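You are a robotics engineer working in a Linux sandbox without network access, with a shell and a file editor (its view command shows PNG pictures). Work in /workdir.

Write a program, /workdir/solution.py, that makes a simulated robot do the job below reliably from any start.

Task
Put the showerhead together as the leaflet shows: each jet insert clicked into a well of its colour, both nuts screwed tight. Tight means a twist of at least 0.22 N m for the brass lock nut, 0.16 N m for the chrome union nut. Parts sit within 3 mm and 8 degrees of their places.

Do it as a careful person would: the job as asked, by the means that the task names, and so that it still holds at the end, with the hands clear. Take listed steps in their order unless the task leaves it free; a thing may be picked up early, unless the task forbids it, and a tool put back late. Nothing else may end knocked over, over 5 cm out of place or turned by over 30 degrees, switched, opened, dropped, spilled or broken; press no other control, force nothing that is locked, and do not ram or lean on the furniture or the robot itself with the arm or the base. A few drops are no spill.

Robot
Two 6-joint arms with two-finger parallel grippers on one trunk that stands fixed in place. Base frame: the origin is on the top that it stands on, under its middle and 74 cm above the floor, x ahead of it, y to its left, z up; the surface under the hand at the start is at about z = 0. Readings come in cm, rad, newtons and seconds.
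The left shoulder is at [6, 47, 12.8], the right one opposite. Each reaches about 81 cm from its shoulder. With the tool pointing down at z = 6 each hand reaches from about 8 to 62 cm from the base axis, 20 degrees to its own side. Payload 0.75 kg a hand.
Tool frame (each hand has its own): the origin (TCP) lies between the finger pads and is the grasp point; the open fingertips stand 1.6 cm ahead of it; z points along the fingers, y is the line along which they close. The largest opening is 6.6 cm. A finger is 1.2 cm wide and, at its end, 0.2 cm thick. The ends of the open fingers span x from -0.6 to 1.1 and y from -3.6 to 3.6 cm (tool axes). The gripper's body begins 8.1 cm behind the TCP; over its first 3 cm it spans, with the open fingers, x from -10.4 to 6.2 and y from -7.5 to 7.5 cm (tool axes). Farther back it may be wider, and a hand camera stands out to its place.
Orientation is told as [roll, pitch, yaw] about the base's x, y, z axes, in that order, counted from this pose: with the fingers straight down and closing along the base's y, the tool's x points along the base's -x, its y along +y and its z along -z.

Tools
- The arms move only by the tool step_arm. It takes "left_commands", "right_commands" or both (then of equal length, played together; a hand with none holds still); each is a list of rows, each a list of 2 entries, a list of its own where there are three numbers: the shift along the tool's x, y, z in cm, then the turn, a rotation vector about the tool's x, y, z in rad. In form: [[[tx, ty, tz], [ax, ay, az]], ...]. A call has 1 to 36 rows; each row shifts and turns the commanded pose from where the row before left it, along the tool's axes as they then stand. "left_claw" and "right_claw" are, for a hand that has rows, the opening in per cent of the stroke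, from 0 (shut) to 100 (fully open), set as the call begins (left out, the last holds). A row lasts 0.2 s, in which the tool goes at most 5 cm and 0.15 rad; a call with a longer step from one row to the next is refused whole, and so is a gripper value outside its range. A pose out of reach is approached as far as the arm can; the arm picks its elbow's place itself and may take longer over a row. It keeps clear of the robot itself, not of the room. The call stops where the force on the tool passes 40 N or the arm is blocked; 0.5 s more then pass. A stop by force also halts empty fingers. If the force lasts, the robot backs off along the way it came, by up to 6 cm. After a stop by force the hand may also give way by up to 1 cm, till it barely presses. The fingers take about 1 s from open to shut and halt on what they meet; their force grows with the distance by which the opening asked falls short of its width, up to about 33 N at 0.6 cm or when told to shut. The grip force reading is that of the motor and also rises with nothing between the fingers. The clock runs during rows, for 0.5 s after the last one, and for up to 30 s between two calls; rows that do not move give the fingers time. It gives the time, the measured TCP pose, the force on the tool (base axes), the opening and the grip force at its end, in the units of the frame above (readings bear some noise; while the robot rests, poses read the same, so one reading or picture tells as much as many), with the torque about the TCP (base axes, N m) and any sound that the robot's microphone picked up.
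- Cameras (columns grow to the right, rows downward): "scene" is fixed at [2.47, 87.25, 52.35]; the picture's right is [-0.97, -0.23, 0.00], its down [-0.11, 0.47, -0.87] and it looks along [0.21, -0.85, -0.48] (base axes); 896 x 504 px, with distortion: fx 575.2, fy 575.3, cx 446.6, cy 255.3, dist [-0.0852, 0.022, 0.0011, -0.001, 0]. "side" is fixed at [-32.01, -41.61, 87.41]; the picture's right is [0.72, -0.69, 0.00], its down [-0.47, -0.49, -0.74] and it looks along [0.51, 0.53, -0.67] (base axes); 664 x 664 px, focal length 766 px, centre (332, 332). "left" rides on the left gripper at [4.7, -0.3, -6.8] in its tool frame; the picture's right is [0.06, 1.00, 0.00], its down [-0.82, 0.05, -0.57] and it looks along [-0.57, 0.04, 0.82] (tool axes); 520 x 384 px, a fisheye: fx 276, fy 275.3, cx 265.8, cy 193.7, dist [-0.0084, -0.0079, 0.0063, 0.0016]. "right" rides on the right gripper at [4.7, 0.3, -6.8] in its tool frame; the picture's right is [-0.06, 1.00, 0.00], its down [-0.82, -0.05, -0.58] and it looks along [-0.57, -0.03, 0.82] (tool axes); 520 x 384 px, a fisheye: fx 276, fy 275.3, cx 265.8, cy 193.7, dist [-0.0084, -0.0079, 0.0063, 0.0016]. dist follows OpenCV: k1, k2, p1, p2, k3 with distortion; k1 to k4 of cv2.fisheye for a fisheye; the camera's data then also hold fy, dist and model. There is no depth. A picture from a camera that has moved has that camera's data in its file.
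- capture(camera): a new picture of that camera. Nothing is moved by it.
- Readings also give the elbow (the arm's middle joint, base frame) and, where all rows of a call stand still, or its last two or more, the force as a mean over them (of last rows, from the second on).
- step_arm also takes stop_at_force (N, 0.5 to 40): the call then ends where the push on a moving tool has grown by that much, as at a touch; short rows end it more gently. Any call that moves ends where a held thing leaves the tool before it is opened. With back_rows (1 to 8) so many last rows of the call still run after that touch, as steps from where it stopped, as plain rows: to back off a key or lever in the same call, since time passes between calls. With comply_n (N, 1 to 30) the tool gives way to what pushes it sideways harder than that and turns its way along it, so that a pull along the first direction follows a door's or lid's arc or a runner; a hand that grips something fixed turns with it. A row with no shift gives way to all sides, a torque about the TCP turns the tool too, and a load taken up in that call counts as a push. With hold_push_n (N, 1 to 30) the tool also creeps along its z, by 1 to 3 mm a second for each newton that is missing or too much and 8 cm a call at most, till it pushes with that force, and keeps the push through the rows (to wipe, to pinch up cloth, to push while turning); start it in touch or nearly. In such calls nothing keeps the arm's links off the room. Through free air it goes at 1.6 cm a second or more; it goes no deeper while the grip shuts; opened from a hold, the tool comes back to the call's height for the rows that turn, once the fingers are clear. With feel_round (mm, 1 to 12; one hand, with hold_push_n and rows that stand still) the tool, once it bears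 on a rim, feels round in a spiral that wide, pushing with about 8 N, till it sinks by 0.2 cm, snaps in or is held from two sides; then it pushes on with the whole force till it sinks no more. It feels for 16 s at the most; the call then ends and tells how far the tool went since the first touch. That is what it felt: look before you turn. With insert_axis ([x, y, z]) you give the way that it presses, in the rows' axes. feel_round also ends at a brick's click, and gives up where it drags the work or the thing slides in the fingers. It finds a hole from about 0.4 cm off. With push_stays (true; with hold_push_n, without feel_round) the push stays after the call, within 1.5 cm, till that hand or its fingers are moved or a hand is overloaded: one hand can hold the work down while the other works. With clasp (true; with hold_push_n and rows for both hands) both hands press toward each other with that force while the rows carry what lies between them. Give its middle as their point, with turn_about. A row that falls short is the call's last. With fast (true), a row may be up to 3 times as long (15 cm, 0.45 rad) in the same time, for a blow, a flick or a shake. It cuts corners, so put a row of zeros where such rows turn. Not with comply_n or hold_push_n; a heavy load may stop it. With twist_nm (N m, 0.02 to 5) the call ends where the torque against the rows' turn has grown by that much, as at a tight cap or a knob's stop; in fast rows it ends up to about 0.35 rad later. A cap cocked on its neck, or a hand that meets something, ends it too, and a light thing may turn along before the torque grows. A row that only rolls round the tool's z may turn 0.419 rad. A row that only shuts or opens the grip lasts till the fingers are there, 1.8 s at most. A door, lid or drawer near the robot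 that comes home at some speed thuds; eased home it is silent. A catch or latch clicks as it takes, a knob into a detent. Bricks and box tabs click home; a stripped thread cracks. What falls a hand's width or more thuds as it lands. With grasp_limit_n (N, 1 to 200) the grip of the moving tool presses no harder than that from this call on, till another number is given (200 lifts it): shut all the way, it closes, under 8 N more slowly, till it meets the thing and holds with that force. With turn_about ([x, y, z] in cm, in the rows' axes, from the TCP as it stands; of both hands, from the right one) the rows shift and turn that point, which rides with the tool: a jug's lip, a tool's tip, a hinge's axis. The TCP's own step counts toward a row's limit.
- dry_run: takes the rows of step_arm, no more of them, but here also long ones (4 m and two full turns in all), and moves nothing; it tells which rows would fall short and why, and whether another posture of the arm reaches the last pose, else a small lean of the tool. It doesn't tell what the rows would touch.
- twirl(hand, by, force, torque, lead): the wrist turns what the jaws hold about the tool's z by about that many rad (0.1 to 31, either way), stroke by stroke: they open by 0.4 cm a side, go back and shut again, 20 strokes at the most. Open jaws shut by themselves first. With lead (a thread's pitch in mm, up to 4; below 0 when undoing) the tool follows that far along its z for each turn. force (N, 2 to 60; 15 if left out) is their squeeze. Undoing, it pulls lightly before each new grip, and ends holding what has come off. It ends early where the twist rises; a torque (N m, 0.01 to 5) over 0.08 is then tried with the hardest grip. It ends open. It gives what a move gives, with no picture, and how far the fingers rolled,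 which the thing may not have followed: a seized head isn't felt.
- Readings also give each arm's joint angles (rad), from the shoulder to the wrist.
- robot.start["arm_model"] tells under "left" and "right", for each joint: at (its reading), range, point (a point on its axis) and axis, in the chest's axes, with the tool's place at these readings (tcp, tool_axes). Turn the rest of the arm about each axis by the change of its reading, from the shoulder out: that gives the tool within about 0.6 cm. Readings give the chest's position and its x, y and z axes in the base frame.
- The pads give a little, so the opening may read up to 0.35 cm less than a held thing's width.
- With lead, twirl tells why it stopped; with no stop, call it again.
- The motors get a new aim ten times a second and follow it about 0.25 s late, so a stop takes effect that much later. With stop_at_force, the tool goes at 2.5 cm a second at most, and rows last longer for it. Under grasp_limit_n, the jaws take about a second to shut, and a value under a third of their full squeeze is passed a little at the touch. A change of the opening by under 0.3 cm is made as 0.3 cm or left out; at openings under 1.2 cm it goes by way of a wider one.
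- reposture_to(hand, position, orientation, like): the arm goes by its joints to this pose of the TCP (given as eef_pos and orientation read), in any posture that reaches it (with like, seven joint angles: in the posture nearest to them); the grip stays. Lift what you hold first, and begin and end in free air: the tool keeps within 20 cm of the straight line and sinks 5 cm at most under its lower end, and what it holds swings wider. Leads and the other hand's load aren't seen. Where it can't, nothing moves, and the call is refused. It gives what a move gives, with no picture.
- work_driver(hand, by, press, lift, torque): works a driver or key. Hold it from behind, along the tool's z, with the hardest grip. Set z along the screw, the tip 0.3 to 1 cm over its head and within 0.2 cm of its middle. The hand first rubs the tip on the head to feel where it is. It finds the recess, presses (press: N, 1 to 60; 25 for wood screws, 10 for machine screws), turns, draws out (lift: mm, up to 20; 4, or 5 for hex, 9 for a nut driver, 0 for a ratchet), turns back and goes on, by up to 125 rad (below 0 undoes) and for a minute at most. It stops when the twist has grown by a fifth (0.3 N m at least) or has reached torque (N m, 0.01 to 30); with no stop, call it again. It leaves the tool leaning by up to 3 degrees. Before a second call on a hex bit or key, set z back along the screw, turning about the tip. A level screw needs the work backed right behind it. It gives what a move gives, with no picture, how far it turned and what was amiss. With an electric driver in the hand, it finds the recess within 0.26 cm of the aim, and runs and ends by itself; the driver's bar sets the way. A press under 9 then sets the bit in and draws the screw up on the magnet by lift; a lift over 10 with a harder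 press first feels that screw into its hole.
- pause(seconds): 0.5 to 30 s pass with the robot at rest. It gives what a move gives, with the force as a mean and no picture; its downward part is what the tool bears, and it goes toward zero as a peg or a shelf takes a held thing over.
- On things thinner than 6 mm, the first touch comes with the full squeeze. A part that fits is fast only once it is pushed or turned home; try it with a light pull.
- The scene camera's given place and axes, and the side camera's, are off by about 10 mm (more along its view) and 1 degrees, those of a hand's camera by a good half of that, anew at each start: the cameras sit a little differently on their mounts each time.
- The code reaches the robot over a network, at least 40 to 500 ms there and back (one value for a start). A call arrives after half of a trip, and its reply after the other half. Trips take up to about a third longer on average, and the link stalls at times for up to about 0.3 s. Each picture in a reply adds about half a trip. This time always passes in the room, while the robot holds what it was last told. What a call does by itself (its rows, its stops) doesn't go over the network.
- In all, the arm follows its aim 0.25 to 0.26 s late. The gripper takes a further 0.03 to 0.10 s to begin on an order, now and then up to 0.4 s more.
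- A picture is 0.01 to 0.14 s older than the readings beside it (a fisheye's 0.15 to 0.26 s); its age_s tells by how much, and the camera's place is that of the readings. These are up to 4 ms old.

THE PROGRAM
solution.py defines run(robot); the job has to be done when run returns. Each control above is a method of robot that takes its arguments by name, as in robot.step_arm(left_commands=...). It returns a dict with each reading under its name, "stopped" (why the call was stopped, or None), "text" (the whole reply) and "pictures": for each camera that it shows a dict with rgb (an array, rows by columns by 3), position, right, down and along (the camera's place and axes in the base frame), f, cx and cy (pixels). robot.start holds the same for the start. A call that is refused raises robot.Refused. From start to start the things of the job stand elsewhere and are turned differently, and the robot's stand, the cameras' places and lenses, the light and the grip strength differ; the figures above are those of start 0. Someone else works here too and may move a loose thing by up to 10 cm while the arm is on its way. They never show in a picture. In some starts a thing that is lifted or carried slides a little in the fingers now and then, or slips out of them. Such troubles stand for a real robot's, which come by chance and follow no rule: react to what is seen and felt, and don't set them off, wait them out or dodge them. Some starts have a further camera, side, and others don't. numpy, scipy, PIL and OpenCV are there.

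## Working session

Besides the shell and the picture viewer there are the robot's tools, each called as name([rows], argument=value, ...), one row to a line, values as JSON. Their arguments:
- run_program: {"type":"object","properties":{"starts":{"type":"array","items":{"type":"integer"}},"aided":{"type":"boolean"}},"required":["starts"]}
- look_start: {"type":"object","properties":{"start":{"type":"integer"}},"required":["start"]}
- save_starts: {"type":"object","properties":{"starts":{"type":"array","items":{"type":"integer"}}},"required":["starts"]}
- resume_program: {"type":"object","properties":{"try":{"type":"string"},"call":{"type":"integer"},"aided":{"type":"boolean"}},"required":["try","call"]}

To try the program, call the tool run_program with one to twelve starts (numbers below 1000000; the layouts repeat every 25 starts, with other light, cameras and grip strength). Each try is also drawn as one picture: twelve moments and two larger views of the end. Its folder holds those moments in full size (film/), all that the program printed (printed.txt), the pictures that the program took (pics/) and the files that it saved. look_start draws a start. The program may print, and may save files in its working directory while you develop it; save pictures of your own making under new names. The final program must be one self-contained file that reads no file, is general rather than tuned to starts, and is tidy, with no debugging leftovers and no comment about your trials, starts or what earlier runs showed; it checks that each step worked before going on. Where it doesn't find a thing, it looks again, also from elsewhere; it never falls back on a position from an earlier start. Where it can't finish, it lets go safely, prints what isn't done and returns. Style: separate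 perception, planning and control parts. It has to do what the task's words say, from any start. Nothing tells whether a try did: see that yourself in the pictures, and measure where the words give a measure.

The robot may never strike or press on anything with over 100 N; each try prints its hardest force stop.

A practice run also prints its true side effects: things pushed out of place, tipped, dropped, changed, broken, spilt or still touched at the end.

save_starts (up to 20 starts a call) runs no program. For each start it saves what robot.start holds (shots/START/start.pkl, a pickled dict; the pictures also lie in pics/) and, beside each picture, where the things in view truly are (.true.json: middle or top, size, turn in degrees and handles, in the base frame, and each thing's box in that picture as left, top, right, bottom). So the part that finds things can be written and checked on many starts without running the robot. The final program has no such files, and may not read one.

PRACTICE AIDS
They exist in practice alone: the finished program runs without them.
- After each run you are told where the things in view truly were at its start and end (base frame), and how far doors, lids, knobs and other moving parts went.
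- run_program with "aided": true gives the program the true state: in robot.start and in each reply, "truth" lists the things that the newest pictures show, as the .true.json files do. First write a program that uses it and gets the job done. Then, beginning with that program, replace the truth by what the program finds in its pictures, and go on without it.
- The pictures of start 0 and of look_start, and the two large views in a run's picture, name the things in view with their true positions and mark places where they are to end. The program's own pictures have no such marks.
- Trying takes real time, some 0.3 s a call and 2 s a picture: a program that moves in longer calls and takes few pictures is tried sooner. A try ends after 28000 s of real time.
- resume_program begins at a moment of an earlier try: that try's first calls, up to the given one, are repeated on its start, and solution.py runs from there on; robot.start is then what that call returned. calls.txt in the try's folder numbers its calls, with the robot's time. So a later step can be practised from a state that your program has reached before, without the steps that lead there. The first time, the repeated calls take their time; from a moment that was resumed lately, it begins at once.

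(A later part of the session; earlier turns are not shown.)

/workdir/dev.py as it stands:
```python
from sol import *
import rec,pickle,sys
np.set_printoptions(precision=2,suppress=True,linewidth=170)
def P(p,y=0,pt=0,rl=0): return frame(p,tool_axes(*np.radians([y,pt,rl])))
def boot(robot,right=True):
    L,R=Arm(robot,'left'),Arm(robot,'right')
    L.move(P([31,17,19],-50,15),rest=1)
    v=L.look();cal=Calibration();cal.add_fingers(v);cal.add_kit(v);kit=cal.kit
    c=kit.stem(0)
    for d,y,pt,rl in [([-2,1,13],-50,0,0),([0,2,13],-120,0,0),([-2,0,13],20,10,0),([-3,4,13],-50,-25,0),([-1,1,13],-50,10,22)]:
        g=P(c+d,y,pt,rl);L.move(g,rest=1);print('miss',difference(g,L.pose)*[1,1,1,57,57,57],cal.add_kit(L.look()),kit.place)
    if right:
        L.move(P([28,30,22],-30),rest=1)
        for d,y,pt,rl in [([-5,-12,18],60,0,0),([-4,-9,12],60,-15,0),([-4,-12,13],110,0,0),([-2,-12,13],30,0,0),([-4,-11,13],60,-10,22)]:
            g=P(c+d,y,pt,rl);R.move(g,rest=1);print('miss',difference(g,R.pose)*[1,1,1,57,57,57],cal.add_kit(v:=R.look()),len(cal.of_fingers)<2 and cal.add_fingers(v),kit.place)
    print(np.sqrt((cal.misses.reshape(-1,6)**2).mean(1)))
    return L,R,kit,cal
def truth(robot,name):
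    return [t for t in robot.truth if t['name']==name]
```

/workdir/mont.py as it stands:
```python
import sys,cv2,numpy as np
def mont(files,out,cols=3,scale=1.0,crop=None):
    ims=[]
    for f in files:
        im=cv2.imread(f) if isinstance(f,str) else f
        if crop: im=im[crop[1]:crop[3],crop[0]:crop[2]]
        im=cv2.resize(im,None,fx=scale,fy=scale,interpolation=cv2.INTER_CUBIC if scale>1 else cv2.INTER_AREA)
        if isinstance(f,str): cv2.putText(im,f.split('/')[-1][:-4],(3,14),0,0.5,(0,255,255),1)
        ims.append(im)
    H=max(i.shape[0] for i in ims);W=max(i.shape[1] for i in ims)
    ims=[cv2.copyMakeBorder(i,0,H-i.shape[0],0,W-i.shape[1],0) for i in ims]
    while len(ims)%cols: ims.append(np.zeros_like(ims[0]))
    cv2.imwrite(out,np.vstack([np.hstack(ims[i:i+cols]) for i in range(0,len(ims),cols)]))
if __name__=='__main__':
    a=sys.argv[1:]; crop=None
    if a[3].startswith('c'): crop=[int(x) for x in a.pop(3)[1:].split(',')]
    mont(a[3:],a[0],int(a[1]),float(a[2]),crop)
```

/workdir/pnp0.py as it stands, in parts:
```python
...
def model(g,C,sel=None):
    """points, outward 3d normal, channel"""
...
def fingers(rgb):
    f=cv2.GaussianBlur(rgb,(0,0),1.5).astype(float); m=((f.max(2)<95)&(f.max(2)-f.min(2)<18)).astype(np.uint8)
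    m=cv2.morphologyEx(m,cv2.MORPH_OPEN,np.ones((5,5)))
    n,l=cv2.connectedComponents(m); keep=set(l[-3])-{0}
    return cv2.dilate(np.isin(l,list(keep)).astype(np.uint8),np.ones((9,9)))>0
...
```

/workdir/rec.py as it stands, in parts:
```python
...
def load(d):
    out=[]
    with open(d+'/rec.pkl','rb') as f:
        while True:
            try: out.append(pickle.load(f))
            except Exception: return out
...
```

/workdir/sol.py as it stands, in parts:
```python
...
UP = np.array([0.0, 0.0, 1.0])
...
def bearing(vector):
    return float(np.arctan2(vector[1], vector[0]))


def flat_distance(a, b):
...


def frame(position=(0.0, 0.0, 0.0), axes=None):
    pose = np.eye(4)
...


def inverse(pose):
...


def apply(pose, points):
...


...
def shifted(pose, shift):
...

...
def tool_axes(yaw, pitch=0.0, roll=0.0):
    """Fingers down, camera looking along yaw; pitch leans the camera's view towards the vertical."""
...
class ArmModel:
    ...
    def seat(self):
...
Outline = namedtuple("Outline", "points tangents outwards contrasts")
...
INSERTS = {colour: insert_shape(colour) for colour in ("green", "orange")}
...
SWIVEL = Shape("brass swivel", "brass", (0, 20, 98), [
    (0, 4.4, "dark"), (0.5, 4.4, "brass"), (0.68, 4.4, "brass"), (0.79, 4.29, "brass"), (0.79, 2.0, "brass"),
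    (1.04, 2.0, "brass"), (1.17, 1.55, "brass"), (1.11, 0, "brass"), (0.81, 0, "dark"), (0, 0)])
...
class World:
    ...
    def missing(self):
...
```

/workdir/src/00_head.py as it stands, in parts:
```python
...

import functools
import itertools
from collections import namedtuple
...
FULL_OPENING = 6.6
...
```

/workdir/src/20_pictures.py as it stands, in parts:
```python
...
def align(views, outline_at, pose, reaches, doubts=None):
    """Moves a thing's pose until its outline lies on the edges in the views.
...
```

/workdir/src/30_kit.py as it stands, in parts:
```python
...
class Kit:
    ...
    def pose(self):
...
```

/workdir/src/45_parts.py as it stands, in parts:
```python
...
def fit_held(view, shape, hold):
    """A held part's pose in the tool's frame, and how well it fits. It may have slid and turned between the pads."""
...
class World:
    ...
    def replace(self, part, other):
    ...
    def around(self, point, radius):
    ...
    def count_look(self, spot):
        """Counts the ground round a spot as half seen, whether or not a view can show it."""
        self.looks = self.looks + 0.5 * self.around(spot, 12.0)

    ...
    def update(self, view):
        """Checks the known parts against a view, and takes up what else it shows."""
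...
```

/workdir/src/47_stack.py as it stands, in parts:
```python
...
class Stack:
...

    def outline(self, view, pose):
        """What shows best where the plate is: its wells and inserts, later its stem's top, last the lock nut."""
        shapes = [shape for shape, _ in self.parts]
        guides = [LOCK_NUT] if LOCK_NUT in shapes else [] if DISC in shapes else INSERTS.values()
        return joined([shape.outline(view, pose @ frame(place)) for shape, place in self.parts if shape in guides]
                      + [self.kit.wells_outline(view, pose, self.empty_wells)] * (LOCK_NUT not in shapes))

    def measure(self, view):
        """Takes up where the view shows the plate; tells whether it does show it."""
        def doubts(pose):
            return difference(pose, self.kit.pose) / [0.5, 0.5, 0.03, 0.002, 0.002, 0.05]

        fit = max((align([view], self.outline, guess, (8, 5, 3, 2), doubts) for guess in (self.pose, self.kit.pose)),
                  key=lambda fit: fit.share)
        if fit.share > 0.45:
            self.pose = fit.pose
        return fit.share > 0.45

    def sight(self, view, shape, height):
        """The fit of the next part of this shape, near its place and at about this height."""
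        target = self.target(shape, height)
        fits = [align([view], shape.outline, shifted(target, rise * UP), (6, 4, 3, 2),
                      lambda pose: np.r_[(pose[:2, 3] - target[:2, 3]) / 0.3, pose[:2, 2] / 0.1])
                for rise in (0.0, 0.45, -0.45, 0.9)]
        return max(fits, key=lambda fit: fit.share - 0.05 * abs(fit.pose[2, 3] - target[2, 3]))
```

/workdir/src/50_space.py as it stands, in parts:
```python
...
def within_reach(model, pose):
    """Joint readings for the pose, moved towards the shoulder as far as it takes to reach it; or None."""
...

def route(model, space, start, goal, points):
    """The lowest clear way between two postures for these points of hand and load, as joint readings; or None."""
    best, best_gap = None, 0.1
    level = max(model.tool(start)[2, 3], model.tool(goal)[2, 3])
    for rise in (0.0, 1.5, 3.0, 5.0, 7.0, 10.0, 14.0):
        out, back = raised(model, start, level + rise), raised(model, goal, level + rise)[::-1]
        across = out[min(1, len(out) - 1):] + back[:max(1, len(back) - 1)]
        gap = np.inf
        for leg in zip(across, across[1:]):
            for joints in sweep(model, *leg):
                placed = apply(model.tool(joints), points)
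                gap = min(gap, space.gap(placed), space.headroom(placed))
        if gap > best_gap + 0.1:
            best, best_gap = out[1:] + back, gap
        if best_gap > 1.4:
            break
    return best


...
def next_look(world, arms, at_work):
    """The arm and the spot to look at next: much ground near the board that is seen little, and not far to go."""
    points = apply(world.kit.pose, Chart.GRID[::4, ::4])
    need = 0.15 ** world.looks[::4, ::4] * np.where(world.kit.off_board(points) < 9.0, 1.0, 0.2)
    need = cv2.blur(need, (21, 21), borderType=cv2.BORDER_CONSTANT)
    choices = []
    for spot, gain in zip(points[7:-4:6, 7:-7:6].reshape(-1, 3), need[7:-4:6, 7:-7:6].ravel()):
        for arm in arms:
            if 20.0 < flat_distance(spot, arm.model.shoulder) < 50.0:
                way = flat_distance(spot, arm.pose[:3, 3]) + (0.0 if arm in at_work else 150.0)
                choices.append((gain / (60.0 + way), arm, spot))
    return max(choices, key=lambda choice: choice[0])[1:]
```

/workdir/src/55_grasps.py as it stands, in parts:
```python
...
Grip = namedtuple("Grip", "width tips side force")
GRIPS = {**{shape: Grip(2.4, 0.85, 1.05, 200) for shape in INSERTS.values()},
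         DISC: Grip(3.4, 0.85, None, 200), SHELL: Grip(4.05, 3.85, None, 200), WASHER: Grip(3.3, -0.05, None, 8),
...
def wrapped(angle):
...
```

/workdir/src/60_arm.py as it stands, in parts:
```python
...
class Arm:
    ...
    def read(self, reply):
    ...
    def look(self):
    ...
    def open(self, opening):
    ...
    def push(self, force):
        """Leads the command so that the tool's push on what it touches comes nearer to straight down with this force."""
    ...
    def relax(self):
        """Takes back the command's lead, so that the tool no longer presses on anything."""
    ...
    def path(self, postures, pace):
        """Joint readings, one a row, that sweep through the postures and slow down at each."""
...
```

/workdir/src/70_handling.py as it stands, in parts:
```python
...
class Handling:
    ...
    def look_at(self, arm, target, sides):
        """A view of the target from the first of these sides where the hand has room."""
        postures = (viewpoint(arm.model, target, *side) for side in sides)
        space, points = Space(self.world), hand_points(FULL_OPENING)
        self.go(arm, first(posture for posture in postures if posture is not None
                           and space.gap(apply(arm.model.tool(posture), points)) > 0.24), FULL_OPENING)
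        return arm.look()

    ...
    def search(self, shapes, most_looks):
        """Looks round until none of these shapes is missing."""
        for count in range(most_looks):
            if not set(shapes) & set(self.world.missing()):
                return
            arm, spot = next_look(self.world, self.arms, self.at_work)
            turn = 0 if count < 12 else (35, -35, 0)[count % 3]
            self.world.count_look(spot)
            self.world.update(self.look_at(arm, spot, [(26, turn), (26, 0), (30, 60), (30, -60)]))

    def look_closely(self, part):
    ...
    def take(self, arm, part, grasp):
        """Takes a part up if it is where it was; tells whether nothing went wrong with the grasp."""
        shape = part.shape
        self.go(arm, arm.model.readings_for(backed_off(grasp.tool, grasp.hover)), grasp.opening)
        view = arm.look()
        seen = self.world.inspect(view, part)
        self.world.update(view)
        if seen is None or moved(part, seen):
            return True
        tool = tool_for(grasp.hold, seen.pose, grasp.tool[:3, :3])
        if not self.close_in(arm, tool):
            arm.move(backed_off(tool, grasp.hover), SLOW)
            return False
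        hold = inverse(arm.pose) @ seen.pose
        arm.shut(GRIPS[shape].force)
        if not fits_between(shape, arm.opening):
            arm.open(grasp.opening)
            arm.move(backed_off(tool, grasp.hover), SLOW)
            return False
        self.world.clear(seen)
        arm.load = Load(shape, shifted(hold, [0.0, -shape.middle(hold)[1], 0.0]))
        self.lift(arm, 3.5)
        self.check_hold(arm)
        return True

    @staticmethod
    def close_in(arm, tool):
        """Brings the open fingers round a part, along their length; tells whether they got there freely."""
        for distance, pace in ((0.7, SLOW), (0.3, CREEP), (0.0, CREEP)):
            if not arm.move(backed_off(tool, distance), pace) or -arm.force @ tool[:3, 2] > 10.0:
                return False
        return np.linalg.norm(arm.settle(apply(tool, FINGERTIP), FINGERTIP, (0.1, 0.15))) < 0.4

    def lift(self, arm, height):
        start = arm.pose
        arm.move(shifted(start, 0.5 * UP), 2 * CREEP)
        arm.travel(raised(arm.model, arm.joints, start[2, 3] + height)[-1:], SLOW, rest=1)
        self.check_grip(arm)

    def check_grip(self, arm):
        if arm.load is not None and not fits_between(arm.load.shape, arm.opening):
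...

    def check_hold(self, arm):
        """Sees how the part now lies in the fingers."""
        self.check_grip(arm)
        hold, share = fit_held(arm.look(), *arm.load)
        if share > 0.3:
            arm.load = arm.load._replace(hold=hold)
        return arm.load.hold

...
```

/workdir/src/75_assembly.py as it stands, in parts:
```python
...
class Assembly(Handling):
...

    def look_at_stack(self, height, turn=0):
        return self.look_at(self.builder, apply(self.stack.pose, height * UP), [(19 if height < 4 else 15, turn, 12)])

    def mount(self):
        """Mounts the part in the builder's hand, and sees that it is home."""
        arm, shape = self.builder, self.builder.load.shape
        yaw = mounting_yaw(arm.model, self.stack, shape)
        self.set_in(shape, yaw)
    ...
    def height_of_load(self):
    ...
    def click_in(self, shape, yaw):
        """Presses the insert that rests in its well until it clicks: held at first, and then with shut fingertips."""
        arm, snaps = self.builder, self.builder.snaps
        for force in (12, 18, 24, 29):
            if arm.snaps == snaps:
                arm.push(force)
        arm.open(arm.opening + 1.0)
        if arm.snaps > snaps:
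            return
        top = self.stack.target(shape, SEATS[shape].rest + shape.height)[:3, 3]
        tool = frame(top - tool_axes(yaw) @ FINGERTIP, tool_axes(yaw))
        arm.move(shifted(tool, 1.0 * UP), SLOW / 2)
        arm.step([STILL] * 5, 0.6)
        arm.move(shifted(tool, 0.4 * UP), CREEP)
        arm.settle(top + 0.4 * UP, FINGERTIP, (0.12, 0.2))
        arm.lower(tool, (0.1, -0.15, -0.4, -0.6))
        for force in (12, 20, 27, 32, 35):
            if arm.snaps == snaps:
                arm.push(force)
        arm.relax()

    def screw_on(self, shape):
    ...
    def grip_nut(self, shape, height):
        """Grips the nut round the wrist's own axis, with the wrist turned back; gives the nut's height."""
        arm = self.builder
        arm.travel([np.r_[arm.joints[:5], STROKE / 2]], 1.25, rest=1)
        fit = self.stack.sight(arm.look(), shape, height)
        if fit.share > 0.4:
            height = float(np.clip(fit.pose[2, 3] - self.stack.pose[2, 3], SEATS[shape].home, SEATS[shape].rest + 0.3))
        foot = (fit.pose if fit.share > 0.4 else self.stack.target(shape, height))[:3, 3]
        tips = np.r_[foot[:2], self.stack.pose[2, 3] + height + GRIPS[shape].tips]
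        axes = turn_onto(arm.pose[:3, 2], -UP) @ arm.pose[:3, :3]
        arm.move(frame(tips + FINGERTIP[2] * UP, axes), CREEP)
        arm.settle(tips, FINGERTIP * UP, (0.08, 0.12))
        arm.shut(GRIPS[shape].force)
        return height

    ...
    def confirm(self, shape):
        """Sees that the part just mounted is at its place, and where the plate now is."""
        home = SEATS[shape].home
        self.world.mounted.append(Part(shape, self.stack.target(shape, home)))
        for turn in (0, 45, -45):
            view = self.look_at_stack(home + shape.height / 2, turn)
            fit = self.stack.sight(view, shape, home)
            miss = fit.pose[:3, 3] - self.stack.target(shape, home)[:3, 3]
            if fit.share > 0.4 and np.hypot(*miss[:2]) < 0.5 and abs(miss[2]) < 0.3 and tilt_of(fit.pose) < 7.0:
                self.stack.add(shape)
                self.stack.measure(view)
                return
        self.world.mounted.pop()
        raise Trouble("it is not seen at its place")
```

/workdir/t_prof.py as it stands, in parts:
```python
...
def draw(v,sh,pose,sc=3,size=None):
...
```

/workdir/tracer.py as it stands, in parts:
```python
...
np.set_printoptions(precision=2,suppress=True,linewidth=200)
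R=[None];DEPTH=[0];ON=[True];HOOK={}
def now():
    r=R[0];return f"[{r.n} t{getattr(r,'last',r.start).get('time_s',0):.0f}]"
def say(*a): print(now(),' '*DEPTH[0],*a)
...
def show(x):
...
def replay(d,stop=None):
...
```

run_program(starts=[5,19], aided=true)

```text
start 5: the program ran to its end; ended at 670 s after 324 calls; force stops 0; side effects: none; picture: runs/016_start5/film.png
truly, at the start (base frame, cm): spreader disc middle [37.9, 36.8, 1.8], turned 120.0 degrees; back shell middle [39.2, -11.5, 3.3], turned -90.0 degrees; rubber washer middle [41.5, 22.5, 2.1], turned -90.0 degrees; red strainer middle [22.0, 28.6, 1.6], turned -79.0 degrees; brass swivel middle [30.0, 20.0, 3.1], turned -149.0 degrees; orange jet insert middle [15.6, -0.7, 1.0], turned 148.0 degrees; green jet insert middle [27.7, -0.7, 1.9], turned -78.0 degrees; orange jet insert middle [25.6, -12.7, 1.9], turned -6.0 degrees; green jet insert middle [22.9, -18.7, 1.9], turned -79.0 degrees; orange jet insert middle [29.0, -7.3, 1.9], turned 97.0 degrees; green jet insert middle [27.9, -20.6, 1.9], turned -126.0 degrees; brass lock nut middle [12.4, 23.1, 1.3], turned 118.0 degrees; chrome union nut middle [22.5, 48.4, 1.6], turned 131.0 degrees; orange t-shirt middle [35.6, 61.8, 3.2], its own corners (two of the hem, then the upper outer ends) [[36.0, 53.9, 0.1], [35.2, 61.1, 0.1], [45.4, 66.7, 0.1], [27.9, 56.3, 0.1]], the middle of its top edge [37.9, 70.2, 0.5], 20% lying open; showerhead leaflet middle [58.7, 19.8, 13.3], turned -89.0 degrees
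truly, at the end (base frame, cm): spreader disc middle [37.9, 36.8, 1.8], turned 120.0 degrees; back shell middle [39.2, -11.5, 3.3], turned -90.0 degrees; rubber washer middle [41.5, 22.5, 2.1], turned -90.0 degrees; red strainer middle [22.0, 28.6, 1.6], turned -78.0 degrees; brass swivel middle [30.0, 20.0, 3.1], turned -149.0 degrees; orange jet insert middle [36.2, 13.8, 2.4], turned 109.0 degrees; green jet insert middle [38.4, 10.1, 2.4], turned -11.0 degrees; orange jet insert middle [29.8, 10.0, 2.4], turned 78.0 degrees; green jet insert middle [22.9, -18.7, 1.9], turned -79.0 degrees; orange jet insert middle [29.0, -7.3, 1.9], turned 97.0 degrees; green jet insert middle [27.9, -20.6, 1.9], turned -126.0 degrees; brass lock nut middle [12.4, 23.1, 1.3], turned 118.0 degrees; chrome union nut middle [22.5, 48.4, 1.6], turned 131.0 degrees; orange t-shirt middle [35.6, 61.8, 3.2], its own corners (two of the hem, then the upper outer ends) [[36.0, 53.9, 0.1], [35.2, 61.1, 0.1], [45.4, 66.7, 0.1], [27.9, 56.3, 0.1]], the middle of its top edge [37.9, 70.2, 0.5], 20% lying open; showerhead leaflet middle [58.7, 19.8, 13.3], turned -89.0 degrees; face plate middle [33.0, 10.0, 4.6], turned -89.0 degrees

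start 19: the program ran to its end; ended at 463 s after 214 calls; force stops 0; side effects: none; picture: runs/016_start19/film.png
truly, at the start (base frame, cm): spreader disc middle [40.4, 33.7, 1.8], turned 5.0 degrees; back shell middle [39.2, -11.5, 3.3], turned -90.0 degrees; rubber washer middle [41.5, 22.5, 2.1], turned -90.0 degrees; red strainer middle [28.9, 20.5, 1.6], turned 80.0 degrees; brass swivel middle [26.1, 35.0, 3.1], turned 91.0 degrees; orange jet insert middle [24.0, 0.4, 1.9], turned 1.0 degrees; green jet insert middle [25.6, -20.5, 1.9], turned -1.0 degrees; orange jet insert middle [20.2, -7.8, 1.9], turned 163.0 degrees; green jet insert middle [29.2, -6.5, 1.9], turned 17.0 degrees; orange jet insert middle [20.9, -18.8, 1.9], turned 146.0 degrees; green jet insert middle [28.9, -13.1, 1.9], turned 120.0 degrees; brass lock nut middle [9.8, 31.0, 1.3], turned 38.0 degrees; chrome union nut middle [15.0, 24.6, 1.6], turned 178.0 degrees; face plate middle [33.1, 10.0, 4.6], turned -90.0 degrees; blue work board middle [33.0, 10.0, 1.1], turned -90.0 degrees; showerhead leaflet middle [60.1, 13.9, 13.3], turned -91.0 degrees
truly, at the end (base frame, cm): spreader disc middle [40.4, 33.7, 1.8], turned 5.0 degrees; back shell middle [39.2, -11.5, 3.3], turned -90.0 degrees; rubber washer middle [41.5, 22.5, 2.1], turned -90.0 degrees; red strainer middle [28.9, 20.5, 1.6], turned 80.0 degrees; brass swivel middle [26.1, 35.0, 3.1], turned 91.0 degrees; orange jet insert middle [36.3, 13.7, 2.4], turned -51.0 degrees; green jet insert middle [25.6, -20.5, 1.9], turned -1.0 degrees; orange jet insert middle [20.2, -7.8, 1.9], turned 163.0 degrees; green jet insert middle [29.2, -6.5, 1.9], turned 17.0 degrees; orange jet insert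 middle [20.9, -18.8, 1.9], turned 146.0 degrees; green jet insert middle [28.9, -13.1, 1.9], turned 120.0 degrees; brass lock nut middle [9.8, 31.0, 1.3], turned 38.0 degrees; chrome union nut middle [15.0, 24.6, 1.6], turned 178.0 degrees; orange t-shirt middle [35.6, 61.8, 3.2], its own corners (two of the hem, then the upper outer ends) [[36.0, 53.9, 0.1], [35.2, 61.1, 0.1], [45.4, 66.7, 0.1], [27.9, 56.3, 0.1]], the middle of its top edge [37.9, 70.2, 0.5], 20% lying open; face plate middle [33.0, 9.9, 4.6], turned -90.0 degrees; blue work board middle [33.0, 10.0, 1.1], turned -90.0 degrees
```

```bash
cd /workdir; cut -c1-200 runs/016_start5/out.txt | head -90
```

```text
[22 t0]  calibrate -> [34.01 10.15 -0.03  0.01] rms [0.2 0.4 0.5 0.4 0.4 0.4 0.4 0.6 0.3 0.8 0.2 0.4]
[22 t0]  next_look -> (right, [35.11 -7.84  0.87]) missing 13
[24 t0]  next_look -> (right, [ 23.18 -19.91   0.87]) missing 9
[26 t0]  next_look -> (left, [28.87 34.12  0.87]) missing 6
[29 t0]  next_look -> (left, [28.97 16.12  0.87]) missing 1
[33 t0]  measure -> True [33.91 10.28 -0.05] yaw0.3
[33 t0]  prepare -> 
      <chrome union nut [22.24 48.49  1.59] t1 h-33 s0.63 d28 err[-0.26  0.09 -0.01] T0> n=13 missing ()
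[33 t0]  take <green jet insert [27.6  -0.62  1.81] t0 h-38 s0.86 d27 err[-0.1   0.08 -0.09] T0><grasp c0.0 L slant-0 tilt0 yaw-66>
[35 t0]   inspect -> <green jet insert [27.5 -0.6  1.8] t0 h85 s0.93 d12 err[-0.2  0.1 -0.1] T0>
[39 t90]   shut ->  tip[27.43 -0.54  1.68] F[ 0.23 -0.07  5.01] o2.24
[42 t0]   fit_held -> [ 0.24 -0.    2.45] sl-0.1 => [ 0.22 -0.02  2.4 ] sl-0.2 share0.83 err[-0.16  0.1   0.01] T0
[42 t0]  mount green jet insert P[38.22 10.3   1.49]
[44 t0]   fit_held -> [ 0.22 -0.02  2.4 ] sl-0.2 => [ 0.23 -0.01  2.39] sl-0.0 share0.84 err[-0.21  0.17 -0.08] T0
[51 t112]   settle -> [-0.02  0.06  0.19]
[56 t121]   lower -> True foot[38.31 10.22  1.45] F[ 0.73 -0.72  7.73] o2.24
[57 t0]   fit_held -> [ 0.23 -0.01  2.39] sl-0.0 => [ 0.25 -0.01  2.43] sl2.8 share0.59 err[-0.16  0.17 -0.11] T1
[58 t124]   push -> 12 foot[38.26 10.25  1.4 ] F[-0.5   0.77  9.1 ] o2.24
[59 t126]   step -> heard: snap foot[38.25 10.26  1.29] F[ 2.27 -2.46 14.67] o2.24 snaps1
[59 t126]   push -> 18 foot[38.25 10.26  1.29] F[ 2.27 -2.46 14.67] o2.24 snaps1
[65 t0]   sight -> <fit [38.27 10.22  1.26] t2.4 share0.84> err[-0.15  0.06 -0.19] T0
[65 t0]   measure -> True [33.9  10.25 -0.04] yaw0.8
[65 t0]  take <orange jet insert [15.39 -0.67  0.9 ] t0 h7 s0.97 d16 err[-0.21  0.03 -0.1 ] T0><grasp c0.0 L slant-0 tilt0 yaw-79>
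[67 t0]   inspect -> <orange jet insert [15.38 -0.62  0.93] t0 h54 s0.96 d12 err[-0.22  0.08 -0.07] T0>
[71 t148]   shut ->  tip[15.34 -0.46  0.62] F[-0.12 -0.32  4.  ] o2.24 snaps1
[74 t0]   fit_held -> [ 0.24 -0.    2.44] sl-0.1 => [ 0.15 -0.02  2.25] sl-0.2 share0.86 err[-0.19  0.15  0.05] T0
[74 t0]  mount orange jet insert P[35.99 14.01  1.51]
[76 t0]   fit_held -> [ 0.15 -0.02  2.25] sl-0.2 => [ 0.18 -0.02  2.21] sl0.0 share0.85 err[-0.21  0.17 -0.02] T1
[80 t164]   settle -> [ 0.07 -0.03  0.15]
[85 t173]   lower -> True foot[36.11 13.91  1.44] F[ 0.52  0.25 11.54] o2.24 snaps1
[86 t0]   fit_held -> [ 0.18 -0.02  2.21] sl0.0 => [ 0.11 -0.01  2.27] sl-0.8 share0.74 err[-0.28  0.06 -0.13] T1
[87 t175]   push -> 12 foot[36.07 13.84  1.38] F[-0.3   1.69  9.56] o2.24 snaps1
[88 t177]   push -> 18 foot[36.01 13.88  1.37] F[ 1.72 -1.35 15.24] o2.24 snaps1
[89 t179]   step -> heard: snap foot[36.03 13.91  1.27] F[ 3.6  -3.06 18.49] o2.24 snaps2
[89 t179]   push -> 24 foot[36.03 13.91  1.27] F[ 3.6  -3.06 18.49] o2.24 snaps2
[95 t0]   sight -> <fit [36.26 14.06  1.09] t6.8 share0.93> err[-0.05  0.22 -0.37] T0
[97 t0]   sight -> <fit [35.4  13.75  2.27] t9.9 share0.90> err[-0.64 -0.01  0.8 ] T0
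[99 t0]   sight -> <fit [36.06 14.01  1.17] t2.0 share0.92> err[-0.17  0.2  -0.28] T0
[99 t0]   measure -> True [33.87 10.22 -0.03] yaw0.8
[99 t0]  take <orange jet insert [ 25.53 -12.69   1.8 ] t0 h-76 s0.87 d27 err[-0.07  0.01 -0.1 ] T0><grasp c2.3 R slant-0 tilt0 yaw60>
[102 t0]   inspect -> <orange jet insert [ 25.49 -12.64   1.7 ] t0 h-1 s0.90 d10 err[-0.11  0.06 -0.2 ] T0>
[106 t216]   shut ->  tip[ 25.43 -12.76   1.57] F[-0.5  -1.11  2.12] o2.24
[109 t0]   fit_held -> [0.33 0.   2.55] sl0.2 => [0.22 0.03 2.37] sl-0.2 share0.78 err[-0.11  0.07 -0.12] T0
[109 t0]  put_down  foot[ 25.41 -12.47   4.21] F[ 0.5 -0.1 -2.7] o2.24
[111 t0]   fit_held -> [0.22 0.03 2.37] sl-0.2 => [0.23 0.03 2.37] sl-0.2 share0.76 err[-0.21  0.03  0.04] T1
[115 t230]   lower -> True foot[22.05  1.77  0.88] F[0.93 3.98 8.35] o2.24
[119 t236]  take <orange jet insert [22.05  1.58  1.82] t0 h0 s0.56 d38 err[-0.15 -0.12 -0.08] T0><grasp c0.0 L slant-0 tilt0 yaw-71>
[122 t0]   inspect -> <orange jet insert [21.99  1.84  1.82] t0 h51 s0.94 d12 err[-0.21  0.14 -0.08] T0>
[126 t255]   shut ->  tip[21.83  1.78  1.64] F[-0.24  0.67  1.54] o2.24 snaps2
[129 t0]   fit_held -> [ 0.21 -0.    2.38] sl-0.3 => [ 0.27 -0.01  2.38] sl-0.2 share0.88 err[-0.23  0.16  0.04] T0
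[129 t0]  mount orange jet insert P[29.57 10.16  1.52]
[131 t0]   fit_held -> [ 0.27 -0.01  2.38] sl-0.2 => [ 0.29 -0.01  2.37] sl0.1 share0.83 err[-0.22  0.11  0.02] T0
[140 t279]   lower -> True foot[29.67 10.04  1.51] F[ 0.09 -0.11 10.14] o2.24 snaps2
[141 t0]   fit_held -> [ 0.29 -0.01  2.37] sl0.1 => [ 0.1  -0.    2.51] sl-2.5 share0.73 err[-0.07  0.17 -0.17] T1
[142 t282]   push -> 12 foot[29.87 10.04  1.35] F[-0.43  0.66 13.41] o2.24 snaps2
[143 t284]   push -> 18 foot[29.84 10.09  1.35] F[ 1.94 -2.72 13.5 ] o2.24 snaps2
[144 t286]   push -> 24 foot[29.83 10.11  1.28] F[ 0.72 -0.8  19.19] o2.24 snaps2
[145 t288]   step -> heard: snap foot[29.81 10.12  1.21] F[ 2.25 -3.3  22.12] o2.24 snaps3
[145 t288]   push -> 29 foot[29.81 10.12  1.21] F[ 2.25 -3.3  22.12] o2.24 snaps3
[151 t0]   sight -> <fit [29.65 10.54  2.21] t10.0 share0.84> err[-0.13  0.38  0.75] T0
[153 t0]   sight -> <fit [29.5  10.06  2.01] t4.4 share0.72> err[-0.23  0.09  0.56] T0
[155 t0]   sight -> <fit [29.84 10.53  2.13] t8.9 share0.84> err[0.01 0.39 0.67] T0
[155 t0]   mount TROUBLE it is not seen at its place
green jet insert or orange jet insert: it is not seen at its place
[155 t0]  next_look -> (left, [22.87 34.09  0.87]) missing 3
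[157 t0]  next_look -> (left, [40.83 40.19  0.87]) missing 3
[159 t0]  look_closely <orange jet insert [30.3  52.91  1.21] t92 h-141 s0.65 d29 err[-5.9  39.11 -1.19] T0>
[161 t0]   inspect -> None
[161 t0]  next_look -> (left, [28.8  46.12  0.87]) missing 3
[163 t0]  next_look -> (left, [29.04  4.12  0.87]) missing 3
[165 t0]  next_look -> (left, [16.94 22.06  0.87]) missing 3
[167 t0]  next_look -> (right, [ 23.18 -19.91   0.87]) missing 3
[170 t0]  next_look -> (right, [ 41.18 -19.81   0.87]) missing 3
[172 t0]  next_look -> (right, [ 11.21 -25.98   0.87]) missing 3
[174 t0]  next_look -> (left, [34.83 40.16  0.87]) missing 3
[177 t0]  next_look -> (left, [22.87 34.09  0.87]) missing 3
[179 t0]  next_look -> (left, [35.01 10.16  0.87]) missing 3
[181 t0]  next_look -> (left, [5.04 3.99 0.87]) missing 3
green jet insert or orange jet insert: the left arm has no clear way
[181 t0]  next_look -> (left, [22.87 34.09  0.87]) missing 3
[183 t0]  next_look -> (left, [22.87 34.09  0.87]) missing 3
[185 t0]  next_look -> (left, [22.87 34.09  0.87]) missing 3
[187 t0]  next_look -> (left, [22.87 34.09  0.87]) missing 3
[189 t0]  next_look -> (left, [22.87 34.09  0.87]) missing 3
[191 t0]  next_look -> (left, [22.87 34.09  0.87]) missing 3
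[193 t0]  next_look -> (left, [22.87 34.09  0.87]) missing 3
[195 t0]  next_look -> (left, [22.87 34.09  0.87]) missing 3
[197 t0]  next_look -> (left, [22.87 34.09  0.87]) missing 3
[199 t0]  next_look -> (left, [22.87 34.09  0.87]) missing 3
[201 t0]  next_look -> (left, [22.87 34.09  0.87]) missing 3
```

```bash
cd /workdir; cut -c1-200 runs/016_start19/out.txt | grep -v next_look | head -40; cat > /tmp/r1.py <<'EOF'
import sys;sys.path.insert(0,'/workdir')
import tracer,io,contextlib
from tracer import *
S=[]
HOOK['sight']=lambda r,s,v,sh,h:S.append((v,sh,h,pickle.loads(pickle.dumps(s.pose)),r))
import pickle
H=[]
HOOK['prepare']=lambda r,h:H.append(h)
with contextlib.redirect_stdout(io.StringIO()): replay('016_start5',190)
h=H[0];w=h.world
from t_prof import draw
from mont import mont
mont([draw(v,sh,r.pose,size=90) for v,sh,_,p,r in S],'v/a.png',4,.8)
print([show(p) for p in w.loose if p.score<.6]);print(show(w.missing()))
print(w.looks[::16,::12].round(0).astype(int))
print(h.builder.pose)
EOF
python3 /tmp/r1.py
```

```text
[22 t0]  calibrate -> [34.15 10.    0.05 -0.01] rms [0.3 0.4 0.8 0.3 0.7 0.3 0.4 0.3 0.3 0.4 0.4 0.3]
[35 t0]  measure -> True [34.15 10.01  0.05] yaw-0.4
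[35 t0]  prepare -> 
 n=13 missing ()
[35 t0]  take <orange jet insert [23.89  0.51  1.91] t0 h-46 s0.85 d28 err[-0.11  0.11  0.01] T0><grasp c0.0 L slant-0 tilt0 yaw-69>
[37 t0]   inspect -> <orange jet insert [23.86  0.47  1.93] t0 h48 s0.94 d13 err[-0.14  0.07  0.03] T0>
[42 t104]   shut ->  tip[23.9   0.53  1.78] F[-1.05  2.9   0.06] o2.25
[45 t0]   fit_held -> [0.27 0.   2.35] sl-0.2 => [ 0.27 -0.02  2.39] sl-0.4 share0.84 err[-0.15  0.05  0.09] T1
[45 t0]  mount orange jet insert P[36.33 13.71  1.6 ]
[47 t0]   fit_held -> [ 0.27 -0.02  2.39] sl-0.4 => [ 0.28 -0.01  2.38] sl-0.1 share0.79 err[-0.04  0.04  0.02] T0
[52 t124]   lower -> True foot[36.45 13.66  1.85] F[-0.56  1.81 11.92] o2.25
[53 t126]   push -> 10.0 foot[36.3  13.73  1.57] F[ 1.22 -0.13  2.96] o2.25
[54 t128]   lower -> False foot[36.41 13.66  1.57] F[-4.23  4.52  6.56] o2.25
[55 t0]   fit_held -> [ 0.28 -0.01  2.38] sl-0.1 => [ 0.19 -0.01  2.46] sl-1.4 share0.74 err[-0.11 -0.03 -0.05] T0
[56 t131]   push -> 12 foot[36.32 13.67  1.45] F[ 2.26 -2.62 12.87] o2.25
[57 t133]   push -> 18 foot[36.33 13.66  1.45] F[-0.31  0.59 14.56] o2.25
[58 t135]   step -> heard: snap foot[36.31 13.65  1.33] F[ 3.94 -3.76 18.93] o2.25 snaps1
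[58 t135]   push -> 24 foot[36.31 13.65  1.33] F[ 3.94 -3.76 18.93] o2.25 snaps1
[64 t0]   sight -> <fit [36.55 13.76  1.15] t6.9 share0.94> err[ 0.14  0.03 -0.31] T0
[66 t0]   sight -> <fit [36.6  13.9   1.04] t8.3 share0.85> err[ 0.19  0.12 -0.42] T0
[68 t0]   sight -> <fit [35.94 13.81  2.37] t9.9 share0.85> err[-0.22  0.03  0.9 ] T0
[68 t0]   mount TROUBLE it is not seen at its place
green jet insert or orange jet insert: it is not seen at its place
green jet insert or orange jet insert: the right arm has no clear way
green jet insert or orange jet insert: the left arm has no clear way
[156 t0]  look_closely <orange jet insert [31.34 53.18  1.23] t90 h29 s0.56 d40 err[-4.96 39.48 -1.17] T0>
[158 t0]   inspect -> None
green jet insert or orange jet insert: the left arm has no clear way
green jet insert or orange jet insert: the right arm has no clear way
Not mounted: green jet insert, orange jet insert, spreader disc, back shell, rubber washer, brass lock nut, red strainer, brass swivel, chrome union nut
real 729 cpu 76
[]
(orange jet insert, orange jet insert, orange jet insert)
[[ 2  2  2  2  2  2  2  2  2  3  3  3  3  4  4  3  3]
 [ 2  2  2  2  2  2  3  4  4  4  4  3  4  4  4  4  4]
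 [ 2  2  2  2  2  4  4  4  3  2  2  3  4  2  2  2  2]
 [ 2  2  4  4  4  4  4  4  4  2  4  5  3  2  2  2  2]
 [ 2  2  4  4  4  4  4  4  4  4  4  5  5  4  4  4  2]
 [ 2  2  3  4  4  3  2  4  4  4  6  4  4  6  6  6  4]
 [ 2  3  4  4  4  4  4  6  4  6  5  5  4  4  6  6  5]
 [ 2  4  4  4  4  4  4  6  6  6  6  4  4  4  4  5  5]
 [ 2  4  4  4  4  6  5  8  6  6  4  5  5  5  4  4  3]
 [ 2  2  2  2  4  4  4  6  6  6  7  6  5  5  3  2  3]
 [ 2  2  2  2  4  4  4  4  6  6  6  5  5  5  4  2  2]
 [ 2  2  4  6  6  8  4  4  4  5  6 11  7  5  4  4  2]
 [ 2  8  8  8  6  8  8  4  4  6 10 11 10  8  4  4  2]
 [ 7  7  7  8  8  8  8  4  4  4 11 10 10  8  8  5  3]
 [ 7  7  7  8  8  8 10 12  8 12  8  9 10  8  8  8  3]
 [ 2  7  7  8  8  8 12 12 12 12 12 12 10  8  9  9  9]
 [ 1  1  1  7  8 10 12 12 12 12 12 12 12  8 10  9  8]
 [ 1  1  1  1  6  9 11 11 12 13 13 13 12  8 10 10  4]
 [ 1  1  1  1  1  9  9 10 12 13 13 13  5  5  4  4  4]
 [ 1  1  1  1  1  1  9 10 10 11 12  9  9  4  5  4  4]
 [ 1  1  1  1  1  1  1  8  6  8  8  9  9  8  8  4  3]
 [ 1  1  1  1  1  1  1  6  6  8  8  8  8  8  7  6  4]]
[[-0.78  0.61 -0.14 22.22]
 [ 0.6   0.79  0.11 35.09]
 [ 0.18  0.   -0.98 18.82]
 [ 0.    0.    0.    1.  ]]
```

View /workdir/v/a.png

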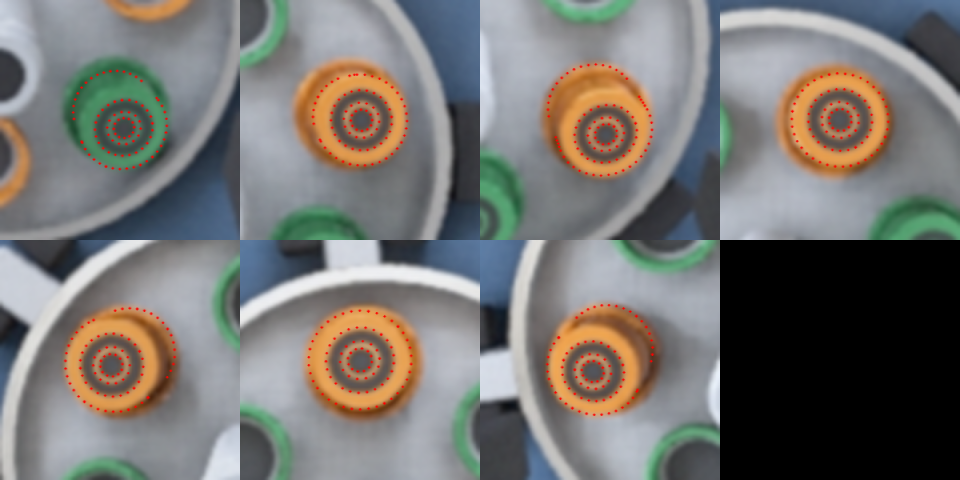

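```bash
cd /workdir; python3 - <<'EOF'
def sub(f,*pairs):
    s=open(f).read()
    for a,b in zip(pairs[::2],pairs[1::2]):
        assert s.count(a)==1,(f,s.count(a),a)
        s=s.replace(a,b)
    open(f,'w').write(s)
open('ed.py','w').write('''def sub(f,*pairs):
    f='/workdir/'+f;s=open(f).read()
    for a,b in zip(pairs[::2],pairs[1::2]):
        assert s.count(a)==1,(f,s.count(a),a)
        s=s.replace(a,b)
    open(f,'w').write(s)
''')
sub('src/47_stack.py','''    def outline(self, view, pose):''','''    @staticmethod
    def bare_outline(shape, view, pose):
        """A mounted part's outline, without what is sunk into a well or into the lock nut."""
        outline = shape.outline(view, pose)
        bare = apply(inverse(pose), outline.points)[:, 2] > (0.7 if shape in (*INSERTS.values(), SWIVEL) else -1.0)
        return Outline(*(column[bare] for column in outline))

    def outline(self, view, pose):''',
'''[shape.outline(view, pose @ frame(place)) for shape, place in self.parts if shape in guides]''',
'''[self.bare_outline(shape, view, pose @ frame(place)) for shape, place in self.parts if shape in guides]''',
'''    def measure(self, view):
        """Takes up where the view shows the plate; tells whether it does show it."""''','''    def measure(self, views):
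        """Takes up where the views show the plate; tells whether they do show it."""''',
'''align([view], self.outline, guess''','''align(views, self.outline, guess''',
'''[0.5, 0.5, 0.03, 0.002''','''[0.5, 0.5, 0.05, 0.002''',
'''    def sight(self, view, shape, height):''','''    def sight(self, views, shape, height):''',
'''align([view], shape.outline, shifted(target, rise * UP), (6, 4, 3, 2),''','''align(views, functools.partial(self.bare_outline, shape), shifted(target, rise * UP), (6, 4, 3, 2),''',
)
sub('src/45_parts.py','self.around(spot, 12.0)','self.around(spot, 15.0)')
sub('src/50_space.py','if 20.0 < flat_distance(spot, arm.model.shoulder) < 50.0:','if 17.0 < flat_distance(spot, arm.model.shoulder) < 50.0:',
'''def route(model, space, start, goal, points):
    """The lowest clear way''','''def route(model, space, start, goal, points):
    """A clear way between two postures, if need be by way of the middle of the arm's field; or None."""
    way = direct_route(model, space, start, goal, points)
    if way is None:
        middle = np.array([27.0, 0.35 * model.shoulder[1], 18.0])
        between = within_reach(model, frame(middle, tool_axes(bearing(middle - model.shoulder))))
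        legs = [direct_route(model, space, *leg, points) for leg in ((start, between), (between, goal))]
        way = None if None in legs else legs[0] + legs[1]
    return way


def direct_route(model, space, start, goal, points):
    """The lowest clear way''')
sub('src/55_grasps.py','Grip(2.4, 0.85, 1.05, 200)','Grip(2.4, 0.95, 1.05, 200)')
sub('src/70_handling.py','points)) > 0.24), FULL_OPENING)','points)) > 1.2), FULL_OPENING)',
'''            self.world.update(self.look_at(arm, spot, [(26, turn), (26, 0), (30, 60), (30, -60)]))
''','''            with contextlib.suppress(Trouble):
                self.world.update(self.look_at(arm, spot, [(26, turn), (26, 0), (28, 60), (28, -60), (28, 130, 0), (28, -130, 0)]))
''',
'''    def check_hold(self, arm):
        """Sees how the part now lies in the fingers."""
        self.check_grip(arm)
        hold, share = fit_held(arm.look(), *arm.load)
        if share > 0.3:
''','''    def check_hold(self, arm, least_slip=0.0):
        """Sees how the part now lies in the fingers."""
        self.check_grip(arm)
        hold, share = fit_held(arm.look(), *arm.load)
        if share > 0.3 and np.linalg.norm((hold - arm.load.hold)[:3, 3]) >= least_slip:
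''')
sub('src/00_head.py','import functools\n','import contextlib\nimport functools\n')
sub('src/75_assembly.py','''    def look_at_stack(self, height, turn=0):
        return self.look_at(self.builder, apply(self.stack.pose, height * UP), [(19 if height < 4 else 15, turn, 12)])
''','''    def look_at_stack(self, height, turn=0):
        """Two slanting views of the plate's axis at this height, from both sides of a turn."""
        arm, target = self.builder, apply(self.stack.pose, height * UP)
        nearer = np.sign(wrapped(bearing(-arm.pose[:3, 0]) - bearing(target - arm.model.shoulder))) or 1.0
        return [self.look_at(arm, target, [(distance, turn + side * 50, -10) for distance in (16, 18, 20, 22)])
                for side in (nearer, -nearer)]
''',
'''            self.check_hold(arm)
            if self.height_of_load() < seat.rest + 0.25:''','''            self.check_hold(arm, least_slip=0.35)
            if self.height_of_load() < seat.rest + 0.25:''',
'''        for force in (12, 18, 24, 29):
            if arm.snaps == snaps:
                arm.push(force)
        arm.open''','''        self.press(snaps, 26.0)
        arm.open''',
'''        for force in (12, 20, 27, 32, 35):
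            if arm.snaps == snaps:
                arm.push(force)
        arm.relax()
''','''        self.press(snaps, 31.0)
        arm.relax()

    def press(self, snaps, most):
        """Presses down ever harder, until one more snap is heard or the force has grown to most."""
        arm = self.builder
        for _ in range(7):
            if arm.snaps > snaps or arm.force[2] > most or not arm.push(min(max(arm.force[2], 8.0) + 9.0, most + 5.0)):
                return
''',
'self.stack.sight(arm.look(), shape, height)','self.stack.sight([arm.look()], shape, height)',
'''        for turn in (0, 45, -45):
            view = self.look_at_stack(home + shape.height / 2, turn)
            fit = self.stack.sight(view, shape, home)
''','''        for turn in (0, 35):
            views = self.look_at_stack(home + shape.height / 2, turn)
            fit = self.stack.sight(views, shape, home)
''','self.stack.measure(view)\n','self.stack.measure(views)\n')
sub('tracer.py','''    r=R[0];return f"[{r.n} t{getattr(r,'last',r.start).get('time_s',0):.0f}]"''','''    r=R[0];T[0]=getattr(r,'last',r.start).get('time_s',T[0]);return f"[{r.n} t{T[0]:.0f}]"''','R=[None];','R=[None];T=[0];')
EOF
python3 build.py; python3 -c "import tracer"
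```

```text
2051 lines
```

run_program(starts=[5,19], aided=true)

```text
start 5: the program ran to its end; ended at 1481 s after 768 calls; force stops 0; side effects: none; picture: runs/017_start5/film.png
truly, at the start (base frame, cm): spreader disc middle [37.9, 36.8, 1.8], turned 120.0 degrees; back shell middle [39.2, -11.5, 3.3], turned -90.0 degrees; rubber washer middle [41.5, 22.5, 2.1], turned -90.0 degrees; red strainer middle [22.0, 28.6, 1.6], turned -79.0 degrees; brass swivel middle [30.0, 20.0, 3.1], turned -149.0 degrees; orange jet insert middle [15.6, -0.7, 1.0], turned 148.0 degrees; green jet insert middle [27.7, -0.7, 1.9], turned -78.0 degrees; orange jet insert middle [25.6, -12.7, 1.9], turned -6.0 degrees; green jet insert middle [22.9, -18.7, 1.9], turned -79.0 degrees; orange jet insert middle [29.0, -7.3, 1.9], turned 97.0 degrees; green jet insert middle [27.9, -20.6, 1.9], turned -126.0 degrees; brass lock nut middle [12.4, 23.1, 1.3], turned 118.0 degrees; chrome union nut middle [22.5, 48.4, 1.6], turned 131.0 degrees; orange t-shirt middle [35.6, 61.8, 3.2], its own corners (two of the hem, then the upper outer ends) [[36.0, 53.9, 0.1], [35.2, 61.1, 0.1], [45.4, 66.7, 0.1], [27.9, 56.3, 0.1]], the middle of its top edge [37.9, 70.2, 0.5], 20% lying open; showerhead leaflet middle [58.7, 19.8, 13.3], turned -89.0 degrees
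truly, at the end (base frame, cm): spreader disc middle [33.9, 10.1, 4.2], turned 83.0 degrees; back shell middle [33.9, 10.0, 4.4], turned -61.0 degrees; rubber washer middle [33.9, 10.1, 6.9], turned -109.0 degrees; red strainer middle [33.9, 10.1, 10.0], turned -89.0 degrees; brass swivel middle [33.9, 10.0, 11.8], turned -160.0 degrees; orange jet insert middle [36.2, 13.7, 2.4], turned 107.0 degrees; green jet insert middle [38.3, 10.0, 2.4], turned -13.0 degrees; orange jet insert middle [29.7, 10.1, 2.4], turned 76.0 degrees; green jet insert middle [31.9, 13.8, 2.4], turned -57.0 degrees; orange jet insert middle [36.1, 6.3, 2.4], turned 164.0 degrees; green jet insert middle [31.8, 6.3, 2.4], turned -153.0 degrees; brass lock nut middle [34.0, 10.0, 8.5], turned 68.0 degrees; chrome union nut middle [34.0, 10.0, 10.5], turned 60.0 degrees; orange t-shirt middle [35.6, 61.8, 3.2], its own corners (two of the hem, then the upper outer ends) [[36.0, 53.9, 0.1], [35.2, 61.1, 0.1], [45.4, 66.7, 0.1], [27.9, 56.3, 0.1]], the middle of its top edge [37.9, 70.2, 0.5], 20% lying open; showerhead leaflet middle [58.7, 19.8, 13.3], turned -89.0 degrees; face plate middle [32.9, 10.0, 4.6], turned -91.0 degrees

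start 19: the program ran to its end; ended at 1453 s after 678 calls; force stops 0; side effects: none; picture: runs/017_start19/film.png
truly, at the start (base frame, cm): spreader disc middle [40.4, 33.7, 1.8], turned 5.0 degrees; back shell middle [39.2, -11.5, 3.3], turned -90.0 degrees; rubber washer middle [41.5, 22.5, 2.1], turned -90.0 degrees; red strainer middle [28.9, 20.5, 1.6], turned 80.0 degrees; brass swivel middle [26.1, 35.0, 3.1], turned 91.0 degrees; orange jet insert middle [24.0, 0.4, 1.9], turned 1.0 degrees; green jet insert middle [25.6, -20.5, 1.9], turned -1.0 degrees; orange jet insert middle [20.2, -7.8, 1.9], turned 163.0 degrees; green jet insert middle [29.2, -6.5, 1.9], turned 17.0 degrees; orange jet insert middle [20.9, -18.8, 1.9], turned 146.0 degrees; green jet insert middle [28.9, -13.1, 1.9], turned 120.0 degrees; brass lock nut middle [9.8, 31.0, 1.3], turned 38.0 degrees; chrome union nut middle [15.0, 24.6, 1.6], turned 178.0 degrees; face plate middle [33.1, 10.0, 4.6], turned -90.0 degrees; blue work board middle [33.0, 10.0, 1.1], turned -90.0 degrees; showerhead leaflet middle [60.1, 13.9, 13.3], turned -91.0 degrees
truly, at the end (base frame, cm): spreader disc middle [34.1, 9.9, 4.2], turned -28.0 degrees; back shell middle [34.1, 9.9, 4.4], turned -54.0 degrees; rubber washer middle [34.1, 10.0, 6.9], turned -107.0 degrees; red strainer middle [34.1, 9.9, 10.0], turned 70.0 degrees; brass swivel middle [34.1, 10.0, 11.8], turned 65.0 degrees; orange jet insert middle [29.8, 10.0, 2.4], turned 69.0 degrees; green jet insert middle [31.9, 6.3, 2.4], turned -34.0 degrees; orange jet insert middle [36.3, 13.7, 2.4], turned 116.0 degrees; green jet insert middle [38.4, 9.9, 2.4], turned -113.0 degrees; orange jet insert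 middle [36.2, 6.2, 2.4], turned 164.0 degrees; green jet insert middle [32.0, 13.7, 2.4], turned 176.0 degrees; brass lock nut middle [34.1, 10.0, 8.5], turned 54.0 degrees; chrome union nut middle [34.1, 10.0, 10.5], turned -161.0 degrees; orange t-shirt middle [35.6, 61.8, 3.2], its own corners (two of the hem, then the upper outer ends) [[36.0, 53.9, 0.1], [35.2, 61.1, 0.1], [45.4, 66.7, 0.1], [27.9, 56.3, 0.1]], the middle of its top edge [37.9, 70.2, 0.5], 20% lying open; face plate middle [33.0, 10.0, 4.6], turned -91.0 degrees; blue work board middle [33.0, 10.0, 1.1], turned -90.0 degrees
```

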